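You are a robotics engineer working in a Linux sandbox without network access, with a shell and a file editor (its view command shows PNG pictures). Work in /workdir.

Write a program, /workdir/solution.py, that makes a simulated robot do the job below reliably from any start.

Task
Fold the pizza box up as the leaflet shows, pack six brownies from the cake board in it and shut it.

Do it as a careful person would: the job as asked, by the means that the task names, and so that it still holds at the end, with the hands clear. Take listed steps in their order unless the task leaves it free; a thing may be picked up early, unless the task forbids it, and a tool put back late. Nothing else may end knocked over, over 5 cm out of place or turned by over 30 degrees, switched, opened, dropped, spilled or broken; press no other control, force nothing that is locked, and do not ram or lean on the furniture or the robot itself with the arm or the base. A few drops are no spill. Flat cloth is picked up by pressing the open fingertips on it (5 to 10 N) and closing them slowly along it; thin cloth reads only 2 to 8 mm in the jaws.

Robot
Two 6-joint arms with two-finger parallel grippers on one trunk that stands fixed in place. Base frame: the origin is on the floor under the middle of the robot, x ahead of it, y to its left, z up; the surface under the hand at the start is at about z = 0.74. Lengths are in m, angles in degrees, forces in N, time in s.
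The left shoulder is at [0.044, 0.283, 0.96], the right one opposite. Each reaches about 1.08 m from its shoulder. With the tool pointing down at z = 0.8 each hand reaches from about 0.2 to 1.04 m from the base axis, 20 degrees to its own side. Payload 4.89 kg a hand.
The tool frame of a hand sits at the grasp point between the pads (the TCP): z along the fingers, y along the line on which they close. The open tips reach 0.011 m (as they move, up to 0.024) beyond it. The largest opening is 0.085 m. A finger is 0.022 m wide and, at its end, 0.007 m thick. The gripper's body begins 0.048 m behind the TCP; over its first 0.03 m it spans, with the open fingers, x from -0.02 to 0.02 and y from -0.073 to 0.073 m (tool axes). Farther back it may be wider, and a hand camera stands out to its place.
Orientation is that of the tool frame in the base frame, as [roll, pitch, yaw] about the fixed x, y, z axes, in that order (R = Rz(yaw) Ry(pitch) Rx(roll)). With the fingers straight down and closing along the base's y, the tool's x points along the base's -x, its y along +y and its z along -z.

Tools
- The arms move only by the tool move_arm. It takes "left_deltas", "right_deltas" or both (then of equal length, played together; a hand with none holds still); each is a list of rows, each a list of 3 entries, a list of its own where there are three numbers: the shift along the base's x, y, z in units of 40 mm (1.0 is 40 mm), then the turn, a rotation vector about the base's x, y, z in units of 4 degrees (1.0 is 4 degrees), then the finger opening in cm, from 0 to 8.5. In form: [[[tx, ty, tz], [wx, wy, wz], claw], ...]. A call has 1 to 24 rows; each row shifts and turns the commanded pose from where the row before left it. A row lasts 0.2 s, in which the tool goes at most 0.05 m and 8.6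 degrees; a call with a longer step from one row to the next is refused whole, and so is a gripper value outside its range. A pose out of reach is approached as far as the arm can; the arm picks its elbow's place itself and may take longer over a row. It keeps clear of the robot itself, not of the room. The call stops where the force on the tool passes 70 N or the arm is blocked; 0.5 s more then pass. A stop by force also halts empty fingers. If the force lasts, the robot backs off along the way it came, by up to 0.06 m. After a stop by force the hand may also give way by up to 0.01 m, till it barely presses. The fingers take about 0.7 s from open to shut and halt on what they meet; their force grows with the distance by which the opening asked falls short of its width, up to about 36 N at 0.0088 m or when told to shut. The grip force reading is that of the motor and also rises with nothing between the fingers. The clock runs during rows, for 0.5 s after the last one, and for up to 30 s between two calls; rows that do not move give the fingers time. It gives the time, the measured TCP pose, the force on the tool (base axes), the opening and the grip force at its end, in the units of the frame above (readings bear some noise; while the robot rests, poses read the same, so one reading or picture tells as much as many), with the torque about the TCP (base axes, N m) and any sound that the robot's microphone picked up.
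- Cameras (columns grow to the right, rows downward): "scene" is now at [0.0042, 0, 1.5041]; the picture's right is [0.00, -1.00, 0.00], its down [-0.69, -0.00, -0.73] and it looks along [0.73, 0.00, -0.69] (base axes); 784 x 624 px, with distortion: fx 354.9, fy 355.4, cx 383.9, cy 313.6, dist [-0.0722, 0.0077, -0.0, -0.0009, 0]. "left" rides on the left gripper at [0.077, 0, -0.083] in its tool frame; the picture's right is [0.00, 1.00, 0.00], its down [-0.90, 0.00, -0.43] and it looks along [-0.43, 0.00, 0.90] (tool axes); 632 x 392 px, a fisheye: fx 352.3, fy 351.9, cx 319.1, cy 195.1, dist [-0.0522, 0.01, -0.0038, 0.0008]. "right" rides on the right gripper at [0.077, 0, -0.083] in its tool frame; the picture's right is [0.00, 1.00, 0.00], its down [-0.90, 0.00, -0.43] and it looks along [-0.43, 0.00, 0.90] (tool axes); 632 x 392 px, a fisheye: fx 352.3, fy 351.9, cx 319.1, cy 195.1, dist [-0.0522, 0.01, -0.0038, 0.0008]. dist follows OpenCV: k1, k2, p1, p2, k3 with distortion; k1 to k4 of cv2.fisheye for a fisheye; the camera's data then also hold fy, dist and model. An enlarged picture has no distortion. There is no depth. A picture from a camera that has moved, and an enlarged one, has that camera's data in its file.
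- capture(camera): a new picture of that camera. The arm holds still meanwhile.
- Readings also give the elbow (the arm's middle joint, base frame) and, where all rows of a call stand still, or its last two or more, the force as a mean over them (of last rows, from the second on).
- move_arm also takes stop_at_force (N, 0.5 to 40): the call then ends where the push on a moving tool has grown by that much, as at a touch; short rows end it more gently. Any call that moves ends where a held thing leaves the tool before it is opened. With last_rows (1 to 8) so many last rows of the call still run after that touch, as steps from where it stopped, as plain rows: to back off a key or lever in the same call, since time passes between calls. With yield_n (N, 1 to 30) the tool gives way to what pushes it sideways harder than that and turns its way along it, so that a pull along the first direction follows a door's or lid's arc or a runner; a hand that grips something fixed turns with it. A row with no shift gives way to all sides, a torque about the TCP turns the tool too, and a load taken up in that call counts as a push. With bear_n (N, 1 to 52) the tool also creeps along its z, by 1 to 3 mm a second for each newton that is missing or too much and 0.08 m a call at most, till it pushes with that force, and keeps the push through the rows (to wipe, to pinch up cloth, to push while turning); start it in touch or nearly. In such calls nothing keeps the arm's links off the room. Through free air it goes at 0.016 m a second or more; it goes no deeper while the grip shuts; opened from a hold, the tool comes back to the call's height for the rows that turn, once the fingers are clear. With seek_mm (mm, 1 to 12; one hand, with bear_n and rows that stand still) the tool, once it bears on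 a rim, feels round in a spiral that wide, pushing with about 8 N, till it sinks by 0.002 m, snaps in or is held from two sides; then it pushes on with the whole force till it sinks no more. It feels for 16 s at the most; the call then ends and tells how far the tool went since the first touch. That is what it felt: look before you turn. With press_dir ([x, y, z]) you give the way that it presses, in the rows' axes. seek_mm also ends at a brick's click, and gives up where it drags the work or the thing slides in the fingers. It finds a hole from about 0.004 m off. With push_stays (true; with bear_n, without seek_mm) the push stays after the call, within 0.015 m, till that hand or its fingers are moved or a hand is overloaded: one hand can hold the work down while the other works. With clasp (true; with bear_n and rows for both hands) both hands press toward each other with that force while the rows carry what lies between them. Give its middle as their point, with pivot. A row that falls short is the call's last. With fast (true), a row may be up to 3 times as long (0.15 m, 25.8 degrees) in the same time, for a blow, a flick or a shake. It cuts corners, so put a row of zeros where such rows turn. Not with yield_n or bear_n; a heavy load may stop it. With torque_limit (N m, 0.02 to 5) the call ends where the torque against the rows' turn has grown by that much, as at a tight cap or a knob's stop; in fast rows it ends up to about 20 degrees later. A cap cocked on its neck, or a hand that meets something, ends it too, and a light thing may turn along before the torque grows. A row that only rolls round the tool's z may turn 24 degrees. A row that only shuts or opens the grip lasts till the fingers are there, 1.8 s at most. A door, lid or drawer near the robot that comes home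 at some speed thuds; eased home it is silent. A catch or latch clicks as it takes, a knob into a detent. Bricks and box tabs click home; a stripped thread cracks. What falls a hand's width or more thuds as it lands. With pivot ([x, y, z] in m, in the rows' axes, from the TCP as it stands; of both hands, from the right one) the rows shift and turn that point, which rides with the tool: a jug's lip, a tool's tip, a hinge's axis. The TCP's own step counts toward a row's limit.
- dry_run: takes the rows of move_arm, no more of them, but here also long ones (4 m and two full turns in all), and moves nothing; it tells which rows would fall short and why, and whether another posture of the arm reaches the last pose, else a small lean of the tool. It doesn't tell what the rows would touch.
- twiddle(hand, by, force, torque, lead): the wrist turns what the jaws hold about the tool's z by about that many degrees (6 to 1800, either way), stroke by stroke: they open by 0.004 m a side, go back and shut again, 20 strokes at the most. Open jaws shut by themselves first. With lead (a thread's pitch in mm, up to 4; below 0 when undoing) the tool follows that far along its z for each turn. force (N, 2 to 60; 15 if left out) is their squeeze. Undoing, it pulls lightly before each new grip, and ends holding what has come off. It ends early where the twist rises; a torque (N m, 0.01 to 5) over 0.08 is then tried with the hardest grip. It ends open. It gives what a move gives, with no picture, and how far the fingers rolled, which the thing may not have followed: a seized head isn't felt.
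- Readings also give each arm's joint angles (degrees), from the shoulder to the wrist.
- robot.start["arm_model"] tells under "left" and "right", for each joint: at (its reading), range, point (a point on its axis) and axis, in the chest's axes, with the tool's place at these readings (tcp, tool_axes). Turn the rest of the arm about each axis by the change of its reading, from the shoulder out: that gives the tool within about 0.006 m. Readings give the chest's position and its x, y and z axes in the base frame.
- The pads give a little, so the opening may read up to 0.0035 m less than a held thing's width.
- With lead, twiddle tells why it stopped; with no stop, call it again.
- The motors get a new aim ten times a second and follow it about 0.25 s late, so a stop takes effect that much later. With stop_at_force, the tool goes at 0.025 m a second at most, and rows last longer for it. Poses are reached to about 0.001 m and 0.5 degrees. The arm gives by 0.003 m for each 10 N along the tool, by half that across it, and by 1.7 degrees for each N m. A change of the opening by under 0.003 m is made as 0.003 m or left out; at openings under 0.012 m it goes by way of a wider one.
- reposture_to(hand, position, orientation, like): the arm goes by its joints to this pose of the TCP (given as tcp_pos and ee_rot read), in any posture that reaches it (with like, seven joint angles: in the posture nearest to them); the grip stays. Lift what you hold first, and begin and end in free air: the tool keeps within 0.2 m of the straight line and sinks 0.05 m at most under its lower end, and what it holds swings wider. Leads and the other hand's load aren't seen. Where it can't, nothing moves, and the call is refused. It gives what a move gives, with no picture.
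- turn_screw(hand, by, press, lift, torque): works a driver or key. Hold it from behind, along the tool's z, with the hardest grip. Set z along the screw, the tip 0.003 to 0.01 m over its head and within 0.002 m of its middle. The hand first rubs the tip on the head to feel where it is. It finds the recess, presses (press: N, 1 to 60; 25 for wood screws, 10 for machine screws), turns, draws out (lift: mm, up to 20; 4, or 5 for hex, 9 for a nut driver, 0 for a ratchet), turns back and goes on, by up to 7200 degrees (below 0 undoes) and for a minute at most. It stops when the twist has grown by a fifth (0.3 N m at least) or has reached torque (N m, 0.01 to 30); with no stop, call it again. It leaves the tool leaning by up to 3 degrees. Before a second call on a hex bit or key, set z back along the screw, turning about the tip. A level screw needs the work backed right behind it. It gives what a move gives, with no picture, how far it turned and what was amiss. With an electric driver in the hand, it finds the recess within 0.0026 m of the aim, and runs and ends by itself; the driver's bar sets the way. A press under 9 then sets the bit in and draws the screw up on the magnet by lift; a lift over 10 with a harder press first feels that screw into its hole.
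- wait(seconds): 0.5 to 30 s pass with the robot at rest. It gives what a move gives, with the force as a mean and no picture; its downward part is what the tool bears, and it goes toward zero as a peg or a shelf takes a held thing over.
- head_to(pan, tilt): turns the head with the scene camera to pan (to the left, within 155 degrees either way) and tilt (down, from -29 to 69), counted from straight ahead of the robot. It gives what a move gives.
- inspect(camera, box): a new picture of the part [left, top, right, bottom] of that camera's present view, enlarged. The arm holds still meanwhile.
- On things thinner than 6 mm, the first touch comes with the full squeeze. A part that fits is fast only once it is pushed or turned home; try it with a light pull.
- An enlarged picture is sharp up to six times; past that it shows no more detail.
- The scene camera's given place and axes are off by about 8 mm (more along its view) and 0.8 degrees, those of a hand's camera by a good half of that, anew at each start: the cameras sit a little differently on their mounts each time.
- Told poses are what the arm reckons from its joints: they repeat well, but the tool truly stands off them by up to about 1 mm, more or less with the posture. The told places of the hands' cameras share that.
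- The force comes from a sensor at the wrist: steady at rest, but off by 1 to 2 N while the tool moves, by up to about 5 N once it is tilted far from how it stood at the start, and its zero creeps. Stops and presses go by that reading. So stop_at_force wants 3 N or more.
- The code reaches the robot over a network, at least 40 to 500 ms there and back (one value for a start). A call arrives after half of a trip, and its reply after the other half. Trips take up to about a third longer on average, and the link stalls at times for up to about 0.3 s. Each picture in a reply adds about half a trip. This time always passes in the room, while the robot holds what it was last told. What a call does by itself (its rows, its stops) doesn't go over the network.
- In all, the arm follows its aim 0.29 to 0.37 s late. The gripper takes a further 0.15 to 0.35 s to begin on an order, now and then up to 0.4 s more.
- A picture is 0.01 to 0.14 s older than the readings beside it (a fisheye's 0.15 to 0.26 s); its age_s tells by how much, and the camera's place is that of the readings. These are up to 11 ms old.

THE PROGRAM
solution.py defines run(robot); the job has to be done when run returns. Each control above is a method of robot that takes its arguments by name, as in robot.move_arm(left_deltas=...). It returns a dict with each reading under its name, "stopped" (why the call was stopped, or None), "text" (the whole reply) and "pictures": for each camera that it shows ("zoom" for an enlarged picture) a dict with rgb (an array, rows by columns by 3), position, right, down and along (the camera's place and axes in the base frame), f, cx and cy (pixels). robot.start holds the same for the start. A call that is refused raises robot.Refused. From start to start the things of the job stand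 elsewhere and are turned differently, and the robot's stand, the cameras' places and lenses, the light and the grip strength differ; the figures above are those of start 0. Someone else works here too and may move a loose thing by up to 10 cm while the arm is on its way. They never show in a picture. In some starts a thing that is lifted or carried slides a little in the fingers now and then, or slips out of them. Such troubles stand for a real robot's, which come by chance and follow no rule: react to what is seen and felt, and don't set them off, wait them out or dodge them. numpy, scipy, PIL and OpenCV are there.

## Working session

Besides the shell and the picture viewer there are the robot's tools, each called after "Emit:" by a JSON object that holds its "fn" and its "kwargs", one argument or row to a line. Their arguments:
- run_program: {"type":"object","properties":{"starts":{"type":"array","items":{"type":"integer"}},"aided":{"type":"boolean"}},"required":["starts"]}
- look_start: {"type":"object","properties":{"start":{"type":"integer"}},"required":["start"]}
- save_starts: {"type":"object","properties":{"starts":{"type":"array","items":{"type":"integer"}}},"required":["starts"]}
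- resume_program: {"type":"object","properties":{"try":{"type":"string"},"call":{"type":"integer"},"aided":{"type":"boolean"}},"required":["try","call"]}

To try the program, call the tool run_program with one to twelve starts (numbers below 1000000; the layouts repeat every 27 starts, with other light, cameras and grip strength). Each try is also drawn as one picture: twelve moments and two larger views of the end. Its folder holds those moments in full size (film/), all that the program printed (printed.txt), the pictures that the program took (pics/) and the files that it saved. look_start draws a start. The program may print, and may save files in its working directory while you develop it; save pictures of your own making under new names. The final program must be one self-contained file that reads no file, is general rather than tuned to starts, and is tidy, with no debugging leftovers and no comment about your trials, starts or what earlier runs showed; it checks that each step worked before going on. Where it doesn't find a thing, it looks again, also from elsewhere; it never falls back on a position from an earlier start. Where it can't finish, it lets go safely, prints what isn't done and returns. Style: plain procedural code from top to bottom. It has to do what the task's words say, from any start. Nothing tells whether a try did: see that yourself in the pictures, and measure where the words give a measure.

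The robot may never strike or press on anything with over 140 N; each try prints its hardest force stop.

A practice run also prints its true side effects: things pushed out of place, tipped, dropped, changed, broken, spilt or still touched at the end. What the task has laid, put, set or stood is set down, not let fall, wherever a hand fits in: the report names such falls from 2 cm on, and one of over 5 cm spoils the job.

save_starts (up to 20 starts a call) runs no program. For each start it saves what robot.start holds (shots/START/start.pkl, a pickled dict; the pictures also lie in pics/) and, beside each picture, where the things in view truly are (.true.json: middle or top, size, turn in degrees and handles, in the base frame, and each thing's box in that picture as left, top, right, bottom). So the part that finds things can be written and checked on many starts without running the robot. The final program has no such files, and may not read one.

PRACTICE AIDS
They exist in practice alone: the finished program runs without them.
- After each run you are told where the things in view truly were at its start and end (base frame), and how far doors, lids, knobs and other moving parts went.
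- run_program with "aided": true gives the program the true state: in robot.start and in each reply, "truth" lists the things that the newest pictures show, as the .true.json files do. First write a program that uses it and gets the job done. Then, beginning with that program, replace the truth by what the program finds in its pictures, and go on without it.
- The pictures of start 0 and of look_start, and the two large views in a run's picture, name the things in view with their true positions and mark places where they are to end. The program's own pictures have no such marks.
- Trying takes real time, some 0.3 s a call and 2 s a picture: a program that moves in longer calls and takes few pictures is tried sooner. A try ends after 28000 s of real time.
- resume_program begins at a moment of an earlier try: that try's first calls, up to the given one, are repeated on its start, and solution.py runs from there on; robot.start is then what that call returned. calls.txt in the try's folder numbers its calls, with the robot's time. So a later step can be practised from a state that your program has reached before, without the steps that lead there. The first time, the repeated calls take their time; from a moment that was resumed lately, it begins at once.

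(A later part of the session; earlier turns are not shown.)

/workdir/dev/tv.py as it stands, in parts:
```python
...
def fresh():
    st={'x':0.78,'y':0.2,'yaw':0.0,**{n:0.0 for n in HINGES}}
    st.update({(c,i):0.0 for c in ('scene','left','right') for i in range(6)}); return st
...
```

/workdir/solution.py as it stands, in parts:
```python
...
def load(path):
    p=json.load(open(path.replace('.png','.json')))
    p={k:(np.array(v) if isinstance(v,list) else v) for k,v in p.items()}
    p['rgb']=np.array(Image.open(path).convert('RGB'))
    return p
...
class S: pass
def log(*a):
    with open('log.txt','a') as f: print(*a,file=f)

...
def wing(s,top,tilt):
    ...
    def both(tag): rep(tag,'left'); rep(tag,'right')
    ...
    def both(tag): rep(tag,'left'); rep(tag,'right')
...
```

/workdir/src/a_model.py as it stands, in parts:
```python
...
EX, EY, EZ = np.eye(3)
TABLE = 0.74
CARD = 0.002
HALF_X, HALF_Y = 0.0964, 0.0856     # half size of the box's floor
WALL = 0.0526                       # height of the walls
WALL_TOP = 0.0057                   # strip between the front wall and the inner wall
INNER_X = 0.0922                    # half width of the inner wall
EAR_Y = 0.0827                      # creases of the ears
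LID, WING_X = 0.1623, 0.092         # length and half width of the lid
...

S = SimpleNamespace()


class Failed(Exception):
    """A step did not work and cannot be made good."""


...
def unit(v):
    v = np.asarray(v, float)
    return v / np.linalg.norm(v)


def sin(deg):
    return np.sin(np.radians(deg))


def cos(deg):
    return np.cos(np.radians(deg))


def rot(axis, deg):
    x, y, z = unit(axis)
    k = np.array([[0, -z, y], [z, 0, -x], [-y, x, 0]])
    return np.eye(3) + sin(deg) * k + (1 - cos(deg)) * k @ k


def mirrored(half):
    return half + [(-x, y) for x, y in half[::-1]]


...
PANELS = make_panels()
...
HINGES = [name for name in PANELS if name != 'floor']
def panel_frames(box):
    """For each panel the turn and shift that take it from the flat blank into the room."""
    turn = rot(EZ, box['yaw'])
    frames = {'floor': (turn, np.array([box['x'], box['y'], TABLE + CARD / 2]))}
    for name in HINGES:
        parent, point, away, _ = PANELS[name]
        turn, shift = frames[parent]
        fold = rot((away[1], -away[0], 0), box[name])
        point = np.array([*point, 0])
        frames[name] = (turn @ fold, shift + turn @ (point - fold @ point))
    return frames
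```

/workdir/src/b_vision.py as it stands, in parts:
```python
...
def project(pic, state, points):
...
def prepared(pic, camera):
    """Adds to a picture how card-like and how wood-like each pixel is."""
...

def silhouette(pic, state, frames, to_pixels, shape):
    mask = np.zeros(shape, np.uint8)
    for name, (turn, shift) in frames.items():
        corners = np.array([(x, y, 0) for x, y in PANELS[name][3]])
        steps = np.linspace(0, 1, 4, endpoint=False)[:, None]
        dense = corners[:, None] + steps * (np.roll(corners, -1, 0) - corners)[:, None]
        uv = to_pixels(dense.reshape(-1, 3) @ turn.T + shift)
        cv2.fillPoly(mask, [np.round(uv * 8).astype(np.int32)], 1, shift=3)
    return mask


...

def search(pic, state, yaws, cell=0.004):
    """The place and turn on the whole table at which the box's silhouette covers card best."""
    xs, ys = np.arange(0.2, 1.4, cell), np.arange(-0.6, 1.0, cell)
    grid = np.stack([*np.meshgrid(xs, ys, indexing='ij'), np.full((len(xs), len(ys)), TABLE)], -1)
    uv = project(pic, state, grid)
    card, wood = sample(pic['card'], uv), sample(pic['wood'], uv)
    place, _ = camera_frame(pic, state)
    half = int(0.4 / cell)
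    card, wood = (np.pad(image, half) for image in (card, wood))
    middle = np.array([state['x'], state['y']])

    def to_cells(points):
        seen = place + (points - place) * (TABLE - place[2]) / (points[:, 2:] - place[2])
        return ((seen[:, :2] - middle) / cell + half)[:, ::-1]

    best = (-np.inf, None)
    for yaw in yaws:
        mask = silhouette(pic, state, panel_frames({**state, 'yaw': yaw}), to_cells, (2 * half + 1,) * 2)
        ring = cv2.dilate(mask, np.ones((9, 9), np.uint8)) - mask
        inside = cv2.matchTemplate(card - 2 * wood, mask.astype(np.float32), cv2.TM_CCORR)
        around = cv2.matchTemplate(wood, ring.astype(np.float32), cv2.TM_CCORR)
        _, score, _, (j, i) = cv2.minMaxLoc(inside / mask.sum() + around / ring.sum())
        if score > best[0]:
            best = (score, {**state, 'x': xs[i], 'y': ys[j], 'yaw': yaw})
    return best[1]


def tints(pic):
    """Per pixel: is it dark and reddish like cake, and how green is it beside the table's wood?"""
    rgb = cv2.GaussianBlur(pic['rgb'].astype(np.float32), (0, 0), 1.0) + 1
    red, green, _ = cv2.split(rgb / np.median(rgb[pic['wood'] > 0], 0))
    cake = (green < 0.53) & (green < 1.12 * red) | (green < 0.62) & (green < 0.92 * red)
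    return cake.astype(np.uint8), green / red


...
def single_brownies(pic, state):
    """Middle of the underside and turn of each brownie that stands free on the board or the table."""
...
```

```bash
cd /workdir && python3 - <<'E'
s=open('src/a_model.py').read()
s=s.replace('''    turn = rot(EZ, box['yaw'])
    frames = {'floor': (turn, np.array([box['x'], box['y'], TABLE + CARD / 2]))}
''','''    turn = rot(EZ, box['yaw'])
    floor = turn @ tilted(CARD / 2 * EZ, box['tilt']) + [box['x'], box['y'], TABLE]
    frames = {'floor': (turn @ rot(EX, box['tilt']), floor)}
''')
s=s.replace('''def mirrored(half):''','''def across(deg):
    """The direction that lies deg above +Y."""
    return np.array([0, cos(deg), sin(deg)])


def tilted(point, deg):
    """Where a point of the box goes when the box is tipped on its lower front edge."""
    edge = np.array([0, -HALF_Y - CARD / 2, 0])
    return edge + rot(EX, deg) @ (point - edge)


def tool(z, y):
    """Tool axes with the fingers along z and the jaws closing as near to y as they can."""
    z = unit(z)
    y = unit(y - z * (y @ z))
    return np.column_stack([np.cross(y, z), y, z])


def down(yaw=0, toward=(0, 1), lean=0):
    """Fingers down and turned by yaw, then the wrist leant toward a level direction."""
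    return rot(np.cross(EZ, [*toward, 0]), lean) @ rot(EZ, yaw) @ tool(-EZ, EY)


def mirrored(half):''')
s=s.replace('''
S = SimpleNamespace()''','''TIP = 0.0242                        # from the TCP to the end of the shut fingers
FINGER = 0.011                      # half width of a finger
HANDS = ('left', 'right')
PARKED = {'left': (0.55, 0.55, 1.05), 'right': (0.55, -0.5, 1.05)}

S = SimpleNamespace()''')
s=s.replace('"""A step did not work and cannot be made good."""','"""A step did not work."""')
open('src/a_model.py','w').write(s)
E
sed -i "s/st={'x':0.78/st={'tilt':0.0,'x':0.78/" dev/tv.py
cat > src/c_motion.py <<'E'


# ---------------------------------------------------------------- motion, all in the box frame

def box_axes():
    return rot(EZ, S.state['yaw'])


def to_room(point):
    return box_axes() @ point + [S.state['x'], S.state['y'], TABLE]


def to_box(point):
    return box_axes().T @ (np.array(point) - [S.state['x'], S.state['y'], TABLE])


def reached(hand):
    return to_box(S.reading[hand + '_tcp_pos'])


def aimed(hand):
    return to_box(S.aim[hand][0])


def force(hand):
    return box_axes().T @ S.reading[hand + '_ft_force']


def grip(hand):
    return S.reading[hand + '_grip_width']


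def sync(hand):
    """Takes the hand's measured pose as the one that the next rows start from."""
    turn = Rotation.from_euler('xyz', S.reading[hand + '_ee_rot'], degrees=True).as_matrix()
    S.aim[hand][:2] = np.array(S.reading[hand + '_tcp_pos']), turn


def leg(hand, point, turn=None, opening=None):
    """Shift, rotation vector and opening that lead from the hand's aim to a waypoint, its new aim."""
    old_point, old_turn, old_opening = S.aim[hand]
    S.aim[hand] = [old_point if point is None else to_room(point),
                   old_turn if turn is None else box_axes() @ turn,
                   old_opening if opening is None else opening]
    spin = Rotation.from_matrix(S.aim[hand][1] @ old_turn.T).as_rotvec(degrees=True)
    return S.aim[hand][0] - old_point, spin, float(S.aim[hand][2])


def move(paths, step=0.04, turn=8.0, **options):
    """Plays a list of waypoints (point, tool axes, opening) for each hand in paths; None keeps a value.

    Returns why the robot stopped early, or None.
    """
    rows = {hand: [] for hand in paths}
    for i in range(max(map(len, paths.values()))):
        legs = {hand: leg(hand, *path[min(i, len(path) - 1)]) for hand, path in paths.items()}
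        size = max(max(np.linalg.norm(shift) / step, np.linalg.norm(spin) / turn) for shift, spin, _ in legs.values())
        count = max(1, int(np.ceil(size - 1e-6)))
        for hand, (shift, spin, opening) in legs.items():
            rows[hand] += [[(shift / count / 0.04).tolist(), (spin / count / 4).tolist(), opening]] * count
    if 'press_dir' in options:
        options['press_dir'] = (box_axes() @ options['press_dir']).tolist()
    for first in range(0, max(map(len, rows.values())), 24):
        S.reading = S.robot.move_arm(**{hand + '_deltas': rows[hand][first:first + 24] for hand in rows}, **options)
        if S.reading['stopped']:
            break
    stopped = S.reading['stopped']
    for hand in paths:
        astray = np.linalg.norm(reached(hand) - aimed(hand)) > 0.004 and np.linalg.norm(force(hand)) < 4
        if stopped or astray or 'bear_n' in options:
            sync(hand)
    if stopped and 'stop_at_force' not in options:
        raise Failed('the arm was stopped: ' + stopped)
    return stopped


def shift(hand, offset, opening=None, **options):
    return move({hand: [(aimed(hand) + offset, None, opening)]}, **options)


def jaws(hand, opening):
    move({hand: [(None, None, opening)]})


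def settle(hand, point):
    """Brings the TCP to a point more exactly than a single move does."""
    move({hand: [(point,)]})
    for _ in range(4):
        miss = point - reached(hand)
        if np.abs(miss).max() < 0.0003:
            break
        shift(hand, miss)
    S.aim[hand][0] = to_room(point)


def rise(hands, height):
    """Takes the hands straight up, till their TCPs are at least that high."""
    for _ in range(2):
        low = [hand for hand in hands if reached(hand)[2] < height - 0.01]
        if low:
            move({hand: [((*aimed(hand)[:2], height),)] for hand in low})


def bear(hand, newtons, direction=-EZ, rows=6):
    """Presses with a force that stays until this hand is moved again."""
    move({hand: [(None,)] * rows}, bear_n=newtons, push_stays=True, press_dir=direction)


def touch_card(hand):
    """Lowers the fingertips on to a panel that lies on the table."""
    move({hand: [((*aimed(hand)[:2], 0.04),)]}, step=0.02)
    if not shift(hand, -0.04 * EZ, step=0.002, stop_at_force=4):
        raise Failed('there is no card under the fingers')


def pin(hand, newtons):
    """Holds the box down from where the hand hovers, and looks where it lies now."""
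    touch_card(hand)
    bear(hand, newtons)
    if look() > 0.015:
        raise Failed('the box moved as it was being held down')


def hover(paths):
    """Follows the waypoints, and the box too for as long as it is seen to have moved."""
    move(paths)
    for _ in range(4):
        moved = look()
        for hand in paths:
            if np.linalg.norm(S.aim[hand][0] - S.reading[hand + '_tcp_pos']) > 0.002:
                sync(hand)
        move({hand: path[-1:] for hand, path in paths.items()})
        if moved < 0.005:
            return
    raise Failed('the box does not lie still')


def park(hands=HANDS):
    rise(hands, 0.2)
    move({hand: [(to_box(PARKED[hand]), down(-S.state['yaw']))] for hand in hands})


def require(condition, trouble):
    if not condition:
        raise Failed(trouble)


def holds_card(hand):
    return 0.0012 < grip(hand) < 0.005


# ---------------------------------------------------------------- looking

POSE = {'x': 0.03, 'y': 0.03, 'yaw': 5.0}


def mount(camera, size):
    return {(camera, i): size * (0.008 if i < 3 else 0.8) for i in range(6)}


def snapshot(camera):
    S.robot.wait(seconds=0.5)
    return prepared(S.robot.capture(camera=camera)['pictures'][camera], camera)


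def turn_head(pan, tilt):
    S.reading = S.robot.head_to(pan=pan, tilt=tilt)
    S.scene = snapshot('scene')


def zoom(middle, half):
    """An enlarged picture of the head camera that reaches half to each side of a point in the room."""
    limit = np.array(S.scene['rgb'].shape[1::-1]) - 1
    size = half * S.scene['f'] / np.linalg.norm(middle - S.scene['position']) * np.array([1, 0.8])
    centre = np.clip(project(S.scene, S.state, middle), size, limit - size)
    box = [int(value) for value in (*(centre - size), *(centre + size))]
    return prepared(S.robot.inspect(camera='scene', box=box)['pictures']['zoom'], 'scene')


def zoom_on_box(wider=0.0):
    corners = outline(S.state)
    return zoom((corners.min(0) + corners.max(0)) / 2, np.ptp(corners[:, 1]) / 2 + 0.08 + wider)


def expect(angles, loose=True):
    """Notes how hinges stand now; the loose ones are fitted anew in every picture."""
    S.state.update(angles)
    S.loose = (S.loose - set(angles)) | (set(angles) if loose else set())


def fit_box(pic, start, reaches=(0.012, 0.005, 0.002)):
    """Fits the box to a picture and, if it matches, takes over its place and the hinges that can be seen."""
    state, doubt, matches = fit([pic], start, {**POSE, **dict.fromkeys(sorted(S.loose, key=str), 8.0)}, reaches)
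    if matches:
        S.state.update({key: state[key] for key in (*POSE, 'front', 'back', 'lid')})
    return matches


def look():
    """Finds the box anew and tells how far any corner of its floor is from where it was thought to be."""
    corners = [(s * HALF_X, e * HALF_Y, 0) for s in (-1, 1) for e in (-1, 1)]
    before = [to_room(corner) for corner in corners]
    if not fit_box(zoom_on_box(), S.state):
        pic = zoom_on_box(0.14)
        start = search(pic, S.state, S.state['yaw'] + np.arange(-45, 46, 5.0))
        require(fit_box(pic, start, (0.02, 0.012, 0.005, 0.002)), 'the box is not to be seen')
    return max(np.linalg.norm(to_room(corner) - place) for corner, place in zip(corners, before))


def find_blank(attempt):
    """Finds the flat blank and, from views of it from three sides, how the cameras sit on their mounts."""
    park()
    turn_head(8 + 10 * attempt, 44)
    S.state = search(S.scene, S.state, np.arange(-90, 90, 5.0))
    S.state = fit([zoom_on_box()], S.state, POSE, (0.025, 0.012, 0.005))[0]
    x, y, _ = to_room((0, 0.075, 0))
    views = []
    for yaw, place in ((80, (min(x, 0.7), y - 0.21)), (0, (min(x - 0.1, 0.66), y)), (-80, (min(x, 0.7), y + 0.21))):
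        point = np.array([*place, TABLE + 0.34]) - down(yaw) @ [0.077, 0, -0.083]
        move({'left': [(to_box(point), down(yaw - S.state['yaw']), 8.5)]})
        views.append(snapshot('left'))
    park(['left'])
    state = fit(views, S.state, POSE, (0.035, 0.02, 0.01))[0]
    state, _, seen_by_hand = fit(views, state, {**POSE, **mount('left', 0.6)})
    state, _, seen_by_head = fit([zoom_on_box()], state, mount('scene', 1), (0.04, 0.025, 0.012, 0.005, 0.002))
    believable = all(abs(state[key]) < 4 * spread for key, spread in mount('scene', 1).items())
    require(seen_by_hand and seen_by_head and believable, 'the flat box is not to be seen')
    S.state = state


def free_brownies(wanted):
    """The brownies that stand outside the box; looks farther round if there are fewer than wanted."""
    for half in (0.22, 0.3, 0.42):
        found = single_brownies(zoom(S.board, half), S.state)
        found = [(place, yaw) for place, yaw in found if np.abs(to_box(place)[:2]).max() > 0.11]
        if len(found) >= wanted:
            break
    return found


def find_board(attempt):
    """Finds the six brownies, and from them the outline of their board."""
    S.board = to_room((0, -0.3 - 0.1 * attempt, 0))
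    rough = single_brownies(zoom(S.board, 0.42), S.state)
    require(rough, 'no brownie is to be seen')
    S.board = np.median([place for place, _ in rough], 0)
    places = np.array([place[:2] for place, _ in free_brownies(6)], np.float32)
    require(len(places) >= 6, 'six brownies are not to be seen')
    middle, size, turn = cv2.minAreaRect(places)
    S.board_corners = cv2.boxPoints((middle, np.add(size, 0.075), turn))
E
cat >> src/a_model.py <<'E'


def outline(box):
    """The corners of all panels, in the room."""
    return np.array([turn @ (x, y, 0) + shift
                     for name, (turn, shift) in panel_frames(box).items() for x, y in PANELS[name][3]])
E
cat > src/d_tray.py <<'E'


# ---------------------------------------------------------------- sides, ears and front wall

def slide_blank(goal):
    """Slides and turns the flat blank under the open left fingers."""
    spot = (-0.08, 0.112)
    hover({'left': [((*spot, 0.12), down(), 8.5), ((*spot, 0.07), down(), 8.5)]})
    touch_card('left')
    height = reached('left')[2]
    move({'left': [(None,)] * 3}, bear_n=8)
    S.state.update(goal)
    move({'left': [((*spot, height), down())]}, step=0.008, turn=3, bear_n=8)
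    rise(['left'], 0.12)
    look()


def place_blank(attempt):
    """Brings the blank to where both arms reach all of it, clear of the board."""
    if not attempt:
        nearest = min(outline(S.state)[:, 0].min(), S.board_corners[:, 0].min())
        S.work = {'x': np.clip(nearest + 0.085, 0.7, 0.735),
                  'y': max(0.18, S.board_corners[:, 1].max() + 0.225), 'yaw': 3.0}
    for _ in range(5):
        miss = {key: S.work[key] - S.state[key] for key in POSE}
        if np.hypot(miss['x'], miss['y']) < 0.012 and abs(miss['yaw']) < 3.5:
            return
        slide_blank({**S.work, 'yaw': S.work['yaw'] + 0.15 * miss['yaw']})
    raise Failed('the flat box does not follow the fingers')


def seat(hand, edge, out, newtons):
    """Presses the flank of the shut fingers against a cut edge that lies on the table.

    Returns what the force read before they touched it.
    """
    point = edge + out * (FINGER + 0.005) + TIP * EZ
    settle(hand, point + 0.004 * EZ)
    zero = force(hand)
    if shift(hand, -0.005 * EZ, step=0.001, stop_at_force=3):
        point[2] = min(reached(hand)[2] + 0.0002, TIP + 0.0012)
    settle(hand, point - 0.001 * out)
    move({hand: [(point - 0.008 * out,)]}, step=0.0012)
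    for _ in range(5):
        missing = newtons - (force(hand) - zero) @ out
        if abs(missing) < 2:
            break
        shift(hand, -out * np.clip(missing / 3500, -0.002, 0.002), step=0.001)
    return zero


def arc(hand, out, radius, first, last, ease=0.0, **options):
    """Carries the hand up round a crease; out is the direction from the crease to the hand."""
    start = aimed(hand) - radius * (out * cos(first) + EZ * sin(first))
    angles = np.linspace(first, last, int((last - first) / 2.5) + 1)[1:]
    move({hand: [(start + radius * (out * cos(a) + EZ * sin(a)) + out * ease * (a - first) / (last - first),)
                 for a in angles]}, **options)


def fold_side(attempt, s):
    """Lifts a side by friction on its edge and creases it far past upright, as it springs back."""
    y, out = 0.04, s * EX
    holder = down(0, (-0.3 * s - 0.3, -1), 35)
    hover({'left': [((s * 0.17, y, 0.14), down(), 0), ((s * 0.17, y, 0.1), down(), 0)],
           'right': [((-0.01 * s, -0.08, 0.14), holder, 0), ((-0.01 * s, -0.05, 0.1), holder, 0)]})
    pin('right', 30)
    edge = np.array([s * (HALF_X + WALL), y, 0])
    move({'left': [(edge + out * (FINGER + 0.005) + 0.035 * EZ,)]})
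    for _ in range(4):
        zero = seat('left', edge, out, 10)
        arc('left', out, WALL, 0, 27)
        lifted = (force('left') - zero) @ out > 2
        move({'left': [((edge[0] + s * (FINGER + 0.006), y, aimed('left')[2]),)]}, step=0.005)
        if lifted:
            break
    seat('left', edge, out, 10)
    arc('left', out, WALL, 8, 60, 0.002)

    def pushing(a):
        return ((s * (HALF_X + FINGER + 0.042 * cos(a) + 0.001 * sin(a)), y,
                 TIP + 0.001 + 0.042 * sin(a) - 0.001 * cos(a)),)

    move({'left': [pushing(90)]}, step=0.004)
    move({'left': [pushing(a) for a in range(95, 156, 5)]})
    folded = np.linalg.norm(force('left') - zero) > 3.5
    move({'left': [pushing(a) for a in (159, 163, 166)]})
    move({'left': [pushing(a) for a in range(150, 59, -15)]})
    rise(HANDS, 0.14)
    require(folded, 'a side does not come up')
    expect({('side', s): 82, ('ear', s, -1): -28, ('ear', s, 1): -28})


def pin_inner_wall():
    holder = down(90, (0, -1), 40)
    hover({'right': [((-0.02, -0.19, 0.14), holder, 0), ((-0.02, -0.18, 0.09), holder, 0)]})
    pin('right', 10)


def fold_ear(attempt, s, e):
    """Takes an ear between the jaws and swings it in, far past its place."""
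    if reached('right')[2] > 0.05:
        pin_inner_wall()
    else:
        look()
    leaning = rot(EY, s * (2 if (s, e) == (1, -1) else 8))

    def holding(a, opening, above=0.0):
        swing = rot(EZ, s * e * a)
        point = np.array([0, e * EAR_Y, 0.022 + TIP + above]) + swing @ [0, e * 0.047, 0]
        return leaning @ point + [s * HALF_X, 0, CARD / 2], leaning @ swing @ down(-s * e * 90), opening

    first = (-25, 10, 60)[attempt]
    move({'left': [holding(first, 5.5, 0.09)]})
    move({'left': [holding(first, 5.5)]}, step=0.015)
    jaws('left', 0)
    require(holds_card('left'), 'an ear is not between the fingers')
    move({'left': [holding(a, 0) for a in np.linspace(first, 158, 27)[1:]]})
    held = holds_card('left')
    move({'left': [holding(a, 0) for a in np.linspace(158, 85, 10)[1:]]})
    jaws('left', 2)
    move({'left': [holding(85, 2, 0.09)]})
    require(held, 'an ear slipped from the fingers')
    expect({('ear', s, e): 83})


def lift_front(attempt):
    """Lifts the front wall with the inner wall, by friction on the inner wall's short edge."""
    holder, edge = down(0, (0, 1), 30), np.array([-INNER_X, -0.185, 0])
    beside = edge - EX * 0.023
    rise(HANDS, 0.14)
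    hover({'left': [((0, -0.04, 0.15), holder, 0), ((0, -0.045, 0.1), holder, 0)],
           'right': [(beside + 0.14 * EZ, down(), 0), (beside + 0.1 * EZ, down(), 0)]})
    pin('left', 35)
    move({'right': [(beside + 0.04 * EZ,)]})
    seat('right', edge, -EX, 7 + attempt)
    radius = -edge[1] - HALF_Y
    arc('right', -EY, radius, 0, 40, bear_n=7 + attempt, press_dir=EX)
    if reached('right')[0] < -0.097:
        arc('right', -EY, radius, 40, 88, bear_n=6 + attempt, press_dir=EX)
    lifted = reached('right')[0] < -0.097
    shift('right', -0.02 * EX, step=0.008)
    rise(HANDS, 0.15)
    require(lifted, 'the front wall does not come up')
    expect({'front': 39})


def pin_floor():
    """Holds the floor down with the left hand, leaving the front wall free."""
    if reached('left')[2] > 0.05:
        holder = down(0, (0, 1), 35)
        hover({'left': [((0, 0.035, 0.15), holder, 0), ((0, 0.035, 0.11), holder, 0)]})
        pin('left', 30)


def bend_inner_wall(attempt):
    """Creases the inner wall, so that pressing on it later rolls it over and doesn't flatten the front."""
    pin_floor()

    def holding(front, bend, opening, back=0.0):
        point = (np.array([-0.02, -HALF_Y, CARD / 2]) + WALL * across(180 - front)
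                 + WALL_TOP * across(180 - front - 0.15 * bend) + 0.03 * across(180 - front - bend))
        turn = rot(EX, 90 - front - bend) @ rot(EY, -20)
        return point + turn @ EZ * (TIP + back), turn @ down(), opening

    front = S.state['front']
    move({'right': [((-0.12, -0.2, 0.15), None, 4.5), holding(front, 0, 4.5, 0.05)]})
    move({'right': [holding(front, 0, 4.5)]}, step=0.015)
    jaws('right', 0)
    require(holds_card('right'), 'the inner wall is not between the fingers')
    move({'right': [holding(*angles, 0) for angles in ((39, 30), (35, 60), (25, 85), (15, 105))]}, turn=5, step=0.005)
    held = holds_card('right')
    move({'right': [holding(30, 52, 0)]}, turn=5, step=0.005)
    jaws('right', 3)
    move({'right': [holding(30, 52, 3, 0.05)]})
    require(held, 'the inner wall slipped from the fingers')
    expect({'front': 36, 'inner': 46})


def roll_front(attempt):
    """The right hand stands the front wall up and bears on its top, the left rolls the inner wall down."""
    pin_floor()
    turn = down(90, (0, -1), 30)

    def behind_ridge(front, off=0.0):
        point = (np.array([0, -HALF_Y, CARD / 2]) + (WALL + WALL_TOP) * across(180 - front)
                 + (CARD / 2 + off) * across(270 - front))
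        slid = FINGER * np.clip((90 - front) / 40, 0, 1)
        return point + rot(EX, 30) @ [0, -slid, TIP + 0.002], turn, 0

    start = behind_ridge(30, 0.015)[0]
    move({'right': [(start + [0, -0.03, 0.08], turn, 0), (start + [0, -0.01, 0], turn, 0)]})
    move({'right': [behind_ridge(a) for a in range(30, 91, 5)]})
    bear('right', 20)
    rise(['left'], 0.15)
    expect({'front': 90, 'top': 4, 'inner': 58})
    look()

    def on_inner_wall(bend):
        ridge = np.array([0, -HALF_Y, CARD / 2 + WALL]) + WALL_TOP * across(90 - np.clip(bend - 100, 0, 80))
        point = ridge + 0.039 * across(90 - bend) + (CARD / 2 + FINGER * abs(sin(bend - 125))) * across(180 - bend)
        return point + TIP * across(55), down(-90, (0, 1), 35), 0

    point, axes, _ = on_inner_wall(60)
    move({'left': [(point + 0.03 * EZ, axes, 0)]})
    for first, last in ((60, 120), (125, 140), (145, 160), (165, 170), (175, 180), (185, 185)):
        move({'left': [on_inner_wall(bend) for bend in range(first, last + 1, 5)]})
        require(np.linalg.norm(force('left')) < 50, 'the inner wall jams')
    bear('left', 8, -EY, 8)
    sounds = S.reading['text']
    for first, last, newtons in ((30, 15, 25), (15, 0, 35), (0, 0, 50)):
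        sync('right')
        tip = reached('right') - TIP * across(90 + first)
        move({'right': [(tip + TIP * across(90 + a), down(90, (0, -1), a)) for a in np.linspace(first, last, 7)[1:]]},
             bear_n=newtons, push_stays=True, press_dir=-EZ)
        sounds += S.reading['text']
    sync('left')
    shift('left', (0, 0.03, 0.03))
    rise(HANDS, 0.16)
    require('click' in sounds, 'the tabs of the inner wall do not click into their slots')
    expect(dict.fromkeys(['front', 'top', 'inner', ('side', -1), ('side', 1), ('ear', -1, -1), ('ear', 1, -1)], 89.5), False)
E
cat > src/e_lid.py <<'E'


# ---------------------------------------------------------------- back wall, lid, wings and flap

def on_front_wall(tilt, opening=0, above=0.0):
    return tilted(np.array([0, -0.0828, 0.048 + above]), tilt), rot(EX, tilt) @ down(), opening


def take_tray():
    """Grips the finished front wall with the right hand."""
    if S.tray_held:
        return
    rise(['right'], 0.14)
    hover({'right': [on_front_wall(0, 4, 0.1), on_front_wall(0, 4, 0.06)]})
    touched = move({'right': [on_front_wall(0, 4)]}, step=0.005, stop_at_force=8)
    require(not touched, 'the fingers do not fit over the front wall')
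    jaws('right', 0)
    require(0.005 < grip('right') < 0.012, 'the front wall is not between the fingers')
    S.tray_held = True


def tilt_tray(tilt):
    if tilt != S.state['tilt']:
        move({'right': [on_front_wall(a) for a in np.linspace(S.state['tilt'], tilt, 9)[1:]]})
        S.state['tilt'] = tilt


def slide_tray(goal):
    take_tray()
    tilt_tray(0)
    S.state.update(goal)
    move({'right': [on_front_wall(0)]}, step=0.012, turn=3)


def release_tray():
    if S.tray_held:
        tilt_tray(0)
        jaws('right', 3)
        S.tray_held = False
        rise(['right'], 0.14)


def tuck_back_ear(attempt, s):
    """Creases a back ear further, so that it doesn't stand in the back wall's way."""
    move({'left': [((0, 0.2, 0.2), down(), 0)]})
    slide_tray({**S.work, 'yaw': 8.0})
    look()

    def pushing(a, height=0.022):
        along, behind = np.array([-s * sin(a), cos(a), 0]), np.array([s * cos(a), sin(a), 0])
        room = CARD / 2 + FINGER * abs(behind[0]) + 0.0135 * abs(behind[1])
        return (np.array([s * HALF_X, EAR_Y, height + TIP]) + 0.04 * along + room * behind,)

    move({'left': [pushing(65, 0.09), pushing(65)]})
    move({'left': [pushing(a) for a in np.linspace(65, 174, 14)]})
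    move({'left': [pushing(a) for a in np.linspace(174, 80, 8)] + [pushing(80, 0.09)]})
    expect({('ear', s, 1): 91}, False)


def measure_lid(angles):
    """Looks for the lid at these slopes of the back wall; returns the slope of the lid."""
    pic = zoom_on_box(0.03)
    S.state['back'] = max(angles, key=lambda a: cover(pic, {**S.state, 'back': a}))
    require(fit_box(pic, S.state, (0.02, 0.012, 0.005, 0.002)), 'the lid is not to be seen')
    return S.state['back'] + S.state['lid']


def raise_lid(attempt):
    """Tips the box so that the flap lifts off the table, and raises lid and back wall from beneath."""
    take_tray()
    turn = down(0, (0, 1), 45)

    def beneath(a):
        return np.array([0, HALF_Y, CARD / 2]) + 0.225 * across(a) - 0.006 * across(a + 90) + TIP * across(45), turn

    move({'left': [((0, 0.2, 0.22), None, 0), ((0, 0.41, 0.2), turn)]})
    tilt_tray(14 + 3 * attempt)
    move({'left': [((0, 0.41, 0.075),), ((0, 0.335, 0.075),)]})
    move({'left': [beneath(a) for a in np.linspace(18, 35, 7)],
          'right': [on_front_wall(a) for a in np.linspace(S.state['tilt'] - 2, 0, 7)]})
    S.state['tilt'] = 0
    move({'left': [beneath(a) for a in range(40, 101, 5)]})
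    move({'left': [beneath(a) for a in range(90, 19, -10)]})
    shift('left', 0.11 * across(10))
    rise(['left'], 0.3)
    expect({'back': 28, 'lid': 3})
    require(measure_lid(range(0, 61, 4)) > 12, 'the lid does not come up')


def lid_frame(back, lid, tilt=0):
    """The middle of the lid's crease, the direction along the lid and that out of its inner face."""
    crease = tilted(np.array([0, HALF_Y, CARD / 2]) + WALL * across(back), tilt)
    return crease, across(tilt + back + lid), across(tilt + back + lid + 90)


def offer_lid():
    """Tips the box so that the left hand can get at the lid's edges, and looks where they are."""
    take_tray()
    tilt_tray(18)
    measure_lid(S.state['back'] + np.arange(-20, 21, 4))


def fold_wing(attempt, s):
    """Takes a wing by its front corner and creases it past square."""
    offer_lid()
    crease, along, inward = lid_frame(S.state['back'], S.state['lid'], S.state['tilt'])

    def holding(a, opening, back=0.0):
        out = s * cos(a) * EX + sin(a) * inward
        z = -(cos(8) * along + sin(8) * out)
        x = -s * (cos(8) * out - sin(8) * along)
        return crease + s * WING_X * EX + 0.125 * along + 0.031 * out - z * (TIP + back), tool(z, np.cross(z, x)), opening

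    first = 25 * attempt
    move({'left': [holding(first, 6.5, 0.12)]})
    move({'left': [holding(first, 6.5)]}, step=0.02)
    jaws('left', 0)
    held = holds_card('left')
    move({'left': [holding(a, 0) for a in np.linspace(first, 110, 17)[1:]]})
    held = held and holds_card('left')
    move({'left': [holding(a, 0) for a in np.linspace(110, 55, 8)[1:]]})
    jaws('left', 2.5)
    move({'left': [holding(55, 2.5, 0.12)]})
    require(held, 'a wing is not between the fingers')
    expect({('wing', s): 55})


def fold_flap(attempt):
    """Takes the flap and creases it past square while the box comes down level."""
    offer_lid()
    back, lid, tilt = (S.state[key] for key in ('back', 'lid', 'tilt'))

    def holding(done, a, opening, off=0.0):
        tipped, slope = tilt * (1 - done), back + (12 - back) * done
        crease, along, _ = lid_frame(slope, lid, tipped)
        way = tipped + slope + lid + a
        return crease + LID * along + (0.022 + TIP + off) * across(way), rot(EX, way - 90) @ down(), opening

    first = 25 * attempt
    move({'left': [holding(0, first, 6.5, 0.08)]})
    move({'left': [holding(0, first, 6.5)]}, step=0.02)
    jaws('left', 0)
    held = holds_card('left')
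    shares = np.linspace(0, 1, 20)[1:]
    move({'left': [holding(done, first + (125 - first) * done, 0) for done in shares],
          'right': [on_front_wall(tilt * (1 - done)) for done in shares]})
    S.state['tilt'] = 0
    held = held and holds_card('left')
    move({'left': [holding(1, a, 0) for a in np.linspace(125, 64, 10)[1:]]})
    jaws('left', 3)
    move({'left': [holding(1, 64, 3, 0.07)]})
    rise(['left'], 0.28)
    require(held, 'the flap is not between the fingers')
    expect({'flap': 65, 'back': 19, 'lid': 5})


# ---------------------------------------------------------------- brownies

# Place of each brownie on the floor, and the Y at which it is lowered before it goes there.
SLOTS = [(x, y, lowered) for y, lowered in ((0.054, 0.045), (0.006, -0.006), (-0.043, -0.047)) for x in (0.033, -0.033)]
GRIP_TIP = 0.0202                   # from the TCP to the fingertips when they hold a brownie


def bring_tray(attempt):
    """Sets the box beside the board, where the right hand reaches both."""
    slide_tray({'x': S.work['x'], 'y': S.board_corners[:, 1].max() + 0.11, 'yaw': 0.0})
    release_tray()
    park(['left'])


def step_aside():
    rise(['right'], 0.14)
    move({'right': [(to_box((0.66, S.board[1] - 0.27, 0.96)), down(90), 6)]})


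def filled_slots():
    cake, _ = tints(zoom(to_room((0, 0, 0.02)), 0.2))
    return cake


def pack_brownie(attempt, slot):
    """Takes the farthest brownie with a light grip and sets it down in a slot."""
    x, y, lowered = slot
    step_aside()
    look()
    left = len(SLOTS) - SLOTS.index(slot)
    brownies = free_brownies(left)
    require(brownies, 'no brownie is to be seen')
    place, yaw = max(brownies, key=lambda b: np.linalg.norm(b[0][:2] - (0.06, -0.42)))
    lean = 14 if y > 0 else 0
    turn = down(90, (0, -1), lean)
    offset = (0.003 + FINGER * sin(lean)) * EZ + GRIP_TIP * across(90 + lean)
    spin = rot(EZ, yaw - S.state['yaw'])
    point = to_box(place) + spin @ offset
    move({'right': [((*point[:2], 0.13), spin @ turn, 6.2)]})
    move({'right': [(point + 0.03 * EZ,)]}, step=0.025)
    require(not move({'right': [(point,)]}, step=0.005, stop_at_force=5), 'the fingers do not fit over a brownie')
    jaws('right', 3.5)
    require(grip('right') > 0.036, 'no brownie is between the fingers')
    move({'right': [((*point[:2], 0.075 + offset[2]),)]}, step=0.02)
    move({'right': [(offset + (x, lowered, 0.075), turn)]}, step=0.03)
    move({'right': [(offset + (x, lowered, 0.007),), (offset + (x, y, 0.0032),)]}, step=0.015)
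    move({'right': [(None, None, 5.0)] * 4})
    rise(['right'], 0.14)


# ---------------------------------------------------------------- shutting

def palm(back, lid, out, far, slant, lean, off=0.0):
    """The open left hand: one fingertip lies on the lid's back, the other is at X = far.

    With slant, the far one reaches round the lid's edge on to the wing.
    """
    crease, along, inward = lid_frame(back, lid)
    line = cos(slant) * EX + sin(slant) * inward
    z = -across(90 - lean)
    turn = tool(z - line * (z @ line), line)
    near = crease + out * along + EX * (far - 0.085 * line[0]) - inward * (0.001 + off + FINGER * abs(turn[:, 0] @ inward))
    return near + 0.0425 * line - 0.011 * turn[:, 2], turn, 8.5


def on_near_wing(lid, x):
    crease, along, inward = lid_frame(90, lid)
    turn = rot(EX, 15) @ down(0, (-1, 0), 25)
    return crease + 0.11 * along + 0.03 * inward + x * EX + turn @ [FINGER, 0, -TIP], turn, 0


def tuck_wings(attempt):
    """Swings the lid over with the left hand while both wings are held in, till they are inside the sides."""
    step_aside()
    measure_lid(range(0, 61, 4))
    back, lid = S.state['back'], S.state['lid']
    point, turn, opening = palm(back - 7, lid, 0.142, 0.0425, 0, 55)
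    waiting = on_near_wing(25, -0.16)
    hover({'left': [((0, 0.42, 0.24), turn, opening), (point + [0, 0.1, 0.03], turn, opening)],
           'right': [(waiting[0] + 0.05 * EZ, *waiting[1:])]})
    move({'left': [(point + [0, 0.06, 0.02],), (point,)]})
    move({'left': [palm(a, lid + (15 - lid) * (a - back) / (80 - back), 0.142, 0.0425, 0, 55)
                   for a in np.linspace(back, 80, 13)]})
    move({'left': [palm(80 + 10 * k, 15 + 10 * k, 0.142 - 0.032 * k, 0.0425 + 0.08 * k, 0, 55)
                   for k in np.linspace(0, 1, 6)[1:]]})
    move({'left': [palm(90, 25, 0.11, 0.122, 21, 55)], 'right': [on_near_wing(25, -0.122)]}, step=0.015, turn=4)
    move({'left': [palm(90, 25, 0.11, 0.09, 21, 55)], 'right': [on_near_wing(25, -0.09)]}, step=0.005)
    for first in (25, 45):
        angles = np.linspace(first, first + 20, 8)[1:]
        move({'left': [palm(90, a, 0.11, 0.09, 21, min(55, 90 - a)) for a in angles],
              'right': [on_near_wing(a, -0.09) for a in angles]})
    move({'left': [palm(90, 65, 0.11, 0.115, 21, 25)], 'right': [on_near_wing(65, -0.115)]}, step=0.006)
    move({'left': [palm(90, 65, 0.11, 0.115, 21, 25, 0.05)], 'right': [((-0.15, -0.13, 0.16),)]})
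    expect({'back': 90, ('wing', -1): 88, ('wing', 1): 88}, False)
    expect({'lid': 63})
    step_aside()
    look()


def shoehorn(lid, flap):
    """The shut right fingers on the outside of the flap, above the front wall's top."""
    crease, along, _ = lid_frame(90, lid)
    way, turn = 90 + lid + flap, down(90, (0, -1), 15)
    top = crease + LID * along
    point = top + across(way) * min(0.032, (top[2] - 0.066) / -sin(way)) - CARD / 2 * across(way + 90)
    return point + turn @ [FINGER, 0, -TIP], turn, 0


def shut_lid(attempt):
    """Lowers the lid while the right hand guides the flap in behind the front wall, then presses it home."""
    point, turn, _ = shoehorn(70, 50)
    hover({'left': [palm(90, 60, 0.1, 0.0425, 0, 25, 0.05)], 'right': [(point + [0, -0.1, 0.06], turn, 0)]})
    move({'left': [palm(90, 72, 0.1, 0.0425, 0, 25)]}, step=0.01, turn=4)
    move({'right': [(point + [0, -0.02, 0.03],), (point,)]})
    move({'right': [shoehorn(70, flap) for flap in range(55, 110, 6)]})
    angles = np.linspace(70, 80, 6)[1:]
    move({'left': [palm(90, a + 2 + 0.2 * (a - 70), 0.1, 0.0425, 0, 25) for a in angles],
          'right': [shoehorn(a, 179 - a) for a in angles]})
    move({'right': [(aimed('right') + [0, -0.03, 0.005],), (aimed('right') + [-0.05, -0.15, 0.1],)]}, step=0.02)
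    move({'left': [palm(90, a, 0.1, 0.0425, 0, 25) for a in (86, 88, 90)]}, step=0.005)
    move({'left': [(None,)] * 8}, bear_n=12, press_dir=-EZ)
    home = reached('left')[2] < 0.069
    park()
    require(home, 'the lid does not go down')
    expect({'flap': 89}, False)
    expect({'lid': 90})
    look()
    require(S.state['lid'] > 86, 'the lid does not stay shut')


# ---------------------------------------------------------------- the job

def clear_hands():
    """Lets go of whatever is held and takes both hands out of the way."""
    for hand in HANDS:
        sync(hand)
    if 0.0012 < grip('left') < 0.02:
        jaws('left', 3)
    release_tray()
    if 0.0012 < grip('right') < 0.02:
        jaws('right', 3)
    park()


STEPS = [
    ('finding the flat box', find_blank, ()),
    ('finding the brownies', find_board, ()),
    ('laying the flat box within reach', place_blank, ()),
    *[('folding up the sides', fold_side, (s,)) for s in (-1, 1)],
    *[('folding in the ears', fold_ear, (s, e)) for e in (1, -1) for s in (-1, 1)],
    ('raising the front wall', lift_front, ()),
    ('creasing the inner wall', bend_inner_wall, ()),
    ('rolling the front wall over', roll_front, ()),
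    *[('tucking in the back ears', tuck_back_ear, (s,)) for s in (-1, 1)],
    ('raising the lid', raise_lid, ()),
    *[('folding in the wings', fold_wing, (s,)) for s in (-1, 1)],
    ('folding in the flap', fold_flap, ()),
    ('bringing the box to the board', bring_tray, ()),
    *[('packing the brownies', pack_brownie, (slot,)) for slot in SLOTS],
    ('tucking in the wings', tuck_wings, ()),
    ('shutting the lid', shut_lid, ()),
]


def begin(robot):
    S.robot, S.reading = robot, robot.start
    S.aim = {hand: [None, None, 8.5] for hand in HANDS}
    for hand in HANDS:
        sync(hand)
    S.state = dict.fromkeys(['tilt', *POSE, *HINGES, *mount('scene', 0), *mount('left', 0)], 0.0)
    S.state['x'] = 0.75
    S.loose, S.tray_held = set(), False


def carry_out(step, arguments):
    """Tries a step up to three times; returns what went wrong if it never worked."""
    for attempt in range(3):
        try:
            step(attempt, *arguments)
            return None
        except (Failed, S.robot.Refused) as error:
            trouble = error
            clear_hands()
    return trouble


def run(robot):
    begin(robot)
    for number, (_, step, arguments) in enumerate(STEPS):
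        trouble = carry_out(step, arguments)
        if trouble:
            undone = dict.fromkeys(name for name, _, _ in STEPS[number:])
            print(f'Stopped because {trouble}. Not done: {", ".join(undone)}.')
            return
    print('The box is folded, packed with six brownies and shut.')
E
python3 - <<'E'
s=open('/workdir/src/b_vision.py').read()
s=s.replace('''def search(pic''','''def cover(pic, state):
    """How well the box's silhouette lies on card and not on wood."""
    mask = silhouette(panel_frames(state), lambda p: project(pic, state, p), pic['card'].shape)
    return ((pic['card'] - 3 * pic['wood']) * mask).sum() / mask.sum()


def search(pic''')
s=s.replace("def silhouette(pic, state, frames,","def silhouette(frames,").replace("silhouette(pic, state, frames,","silhouette(frames,").replace("silhouette(pic, state, panel_frames(","silhouette(panel_frames(")
open('/workdir/src/b_vision.py','w').write(s)
E
cat > dev/hooks.py <<'E'


# ================================================================ DEV HOOKS
import sys as _sys, pickle as _pickle, time as _time, traceback as _tb
np.set_printoptions(precision=1,suppress=True,linewidth=200)
_D=SimpleNamespace(calls=0,truth={},now={},snaps=[],looks=[],pics=0)
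def _log(*a):
    with open('log.txt','a') as f: print(*a,file=f)
def _ab(n): return ''.join(w[0] for w in n.split())
class _Robot:
    def __init__(s,r): s._r=r; s.start=r.start; s.Refused=r.Refused
    def __getattr__(s,n):
        def call(**k):
            _D.calls+=1; r=getattr(s._r,n)(**k)
            if 'truth' in r:
                _D.now={t['name'].replace('pizza box ',''):t for t in r['truth']}; _D.list=r['truth']; _D.truth.update(_D.now)
            for l in r.get('text','').splitlines():
                if 'heard' in l: _log('   ',l)
            return r
        return call
def _angles(all=False):
    return ' '.join('%s=%.0f'%(_ab(n),t['now']) for n,t in sorted((_D.truth if all else _D.now).items()) if abs(t.get('now',0))>1.5 and (all or abs(t['now']-89.5)>2.5))
def _boxerr():
    b=_D.now.get('pizza box')
    if not b: return 'box?'
    d=to_box(b['centre'])*1000; return 'box(%.1f %.1f %.1f%s)'%(d[0],d[1],(b['yaw']-S.state['yaw']+90)%180-90,' tilt%d'%b['tilt'] if b['tilt'] else '')
def _where():
    f=_sys._getframe(2); names=[]
    while f and f.f_code.co_name not in ('carry_out','run','_carry'):
        if not f.f_code.co_name.startswith('_'): names.append((f.f_code.co_name,f.f_lineno))
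        f=f.f_back
    return '%s:%d'%names[-1]+('/'+names[-2][0] if len(names)>1 else '') if names else '-'
_move0=move
def _move(paths,*a,**k):
    want={h:next((w[0] for w in p[::-1] if w[0] is not None),None) for h,p in paths.items()}
    try: return _move0(paths,*a,**k)
    finally:
        out=[]
        for h in paths:
            e=0 if want[h] is None or 'bear_n' in k or S.reading['stopped'] else np.linalg.norm(reached(h)-want[h])*1000
            out.append('%s%s F%s w%.1f%s'%(h[0],reached(h)*1000,force(h),grip(h)*1000,' OFF%.0f'%e if e>3.5 else ''))
        _log('  m',_D.calls,_where(),*out,('STOP '+S.reading['stopped'][:60]) if S.reading['stopped'] else '',_angles(),_boxerr())
move=_move
_fit0=fit
def _fit(pics,state,spread,*a):
    r=_fit0(pics,state,spread,*a); _D.last=r
    _D.looks.append((_D.calls,dict(state),dict(spread),a,r,dict(_D.now)))
    return r
fit=_fit
_fb0=fit_box
def _fb(pic,start,*a):
    ok=_fb0(pic,start,*a); st,doubt,_=_D.last
    _log('  LOOK',_D.calls,_where(),'ok' if ok else 'NOMATCH',_boxerr(),'sd %.1f %.1f %.1f'%(doubt['x']*1000,doubt['y']*1000,doubt['yaw']),' '.join('%s=%.0f'%(n,st[n]) for n in ('front','back','lid') if n in doubt),'| true',_angles())
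    return ok
fit_box=_fb
_carry0=carry_out
def _carry(step,arguments):
    n=[i for i,s in enumerate(STEPS) if s[1] is step and s[2]==arguments][0]
    _D.snaps.append((n,_D.calls,{k:v for k,v in vars(S).items() if k not in ('robot','reading','scene')}))
    _D.snaps[-1]=_pickle.loads(_pickle.dumps(_D.snaps[-1]))
    _pickle.dump((_D.snaps,_D.looks),open('snap.pkl','wb'))
    def _step(attempt,*args):
        try: step(attempt,*args)
        except Exception as e:
            _log('FAIL',n,step.__name__,args,attempt,'call',_D.calls,e,'|',_angles(),_boxerr())
            if not isinstance(e,Failed): _log(_tb.format_exc())
            raise
    r=_carry0(_step,arguments)
    _log('STEP',n,step.__name__,arguments,'call',_D.calls,'t%.0f'%S.reading['clock'],'(%.3f %.3f %.1f)'%(S.state['x'],S.state['y'],S.state['yaw']),_boxerr(),_angles())
    return r
carry_out=_carry
_run0=run
def run(robot):
    global begin
    if _RESUME:
        n,_D.calls,saved=_pickle.loads(_RESUME); _begin0=begin
        def begin(r):
            S.robot=r; vars(S).update(saved); S.scene=snapshot('scene'); S.reading=r.wait(seconds=0.5)
        STEPS[:n]=[('-',(lambda *a:None),())]*n
        global carry_out
        carry_out=lambda step,a:None if step.__name__=='<lambda>' else _carry(step,a)
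    del STEPS[_UNTIL:]
    try: _run0(_Robot(robot))
    finally:
        _pickle.dump((_D.snaps,_D.looks),open('snap.pkl','wb'))
        _log('END',_angles(True),[(np.round(to_box(t['centre'])*1000).astype(int).tolist(),t['tilt']) for t in getattr(_D,'list',[]) if t['name']=='brownie'])
E
cat > dev/mk.py <<'E'
"""mk.py [final] [until=N] [resume=RUN:STEP]"""
import sys,glob,pickle
src=''.join(open(f).read() for f in sorted(glob.glob('/workdir/src/*.py')))
opt=dict((a.split('=')+[''])[:2] for a in sys.argv[1:])
if 'final' not in opt:
    res=None
    if 'resume' in opt:
        run,n=opt['resume'].split(':'); d=glob.glob('/workdir/runs/%s*'%run)[0]
        snap=[s for s in pickle.load(open(d+'/snap.pkl','rb'))[0] if s[0]==int(n)][0]; res=pickle.dumps(snap); print('resume',d.split('/')[-1],'call',snap[1])
    src+=open('/workdir/dev/hooks.py').read()+'_RESUME=%r\n_UNTIL=%s\n'%(res,opt.get('until',99))
exec(compile(src,'solution.py','exec'),{})
open('/workdir/solution.py','w').write(src); print('built',src.count('\n'),'lines')
E
cat > g <<'E'
#!/bin/bash
# g RUN [pattern]: step summary (or matching lines) of the logs of a run
cd /workdir; for d in runs/$1*; do echo "== $d"; grep -E "${2:-^STEP|^FAIL|^END|NOMATCH|Error}" $d/log.txt | sed -E 's/ +/ /g; s/\[ /[/g; s/ \]/]/g' | cut -c1-${W:-210}; done
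E
chmod +x g; python3 dev/mk.py
```

```text
built 1275 lines
```

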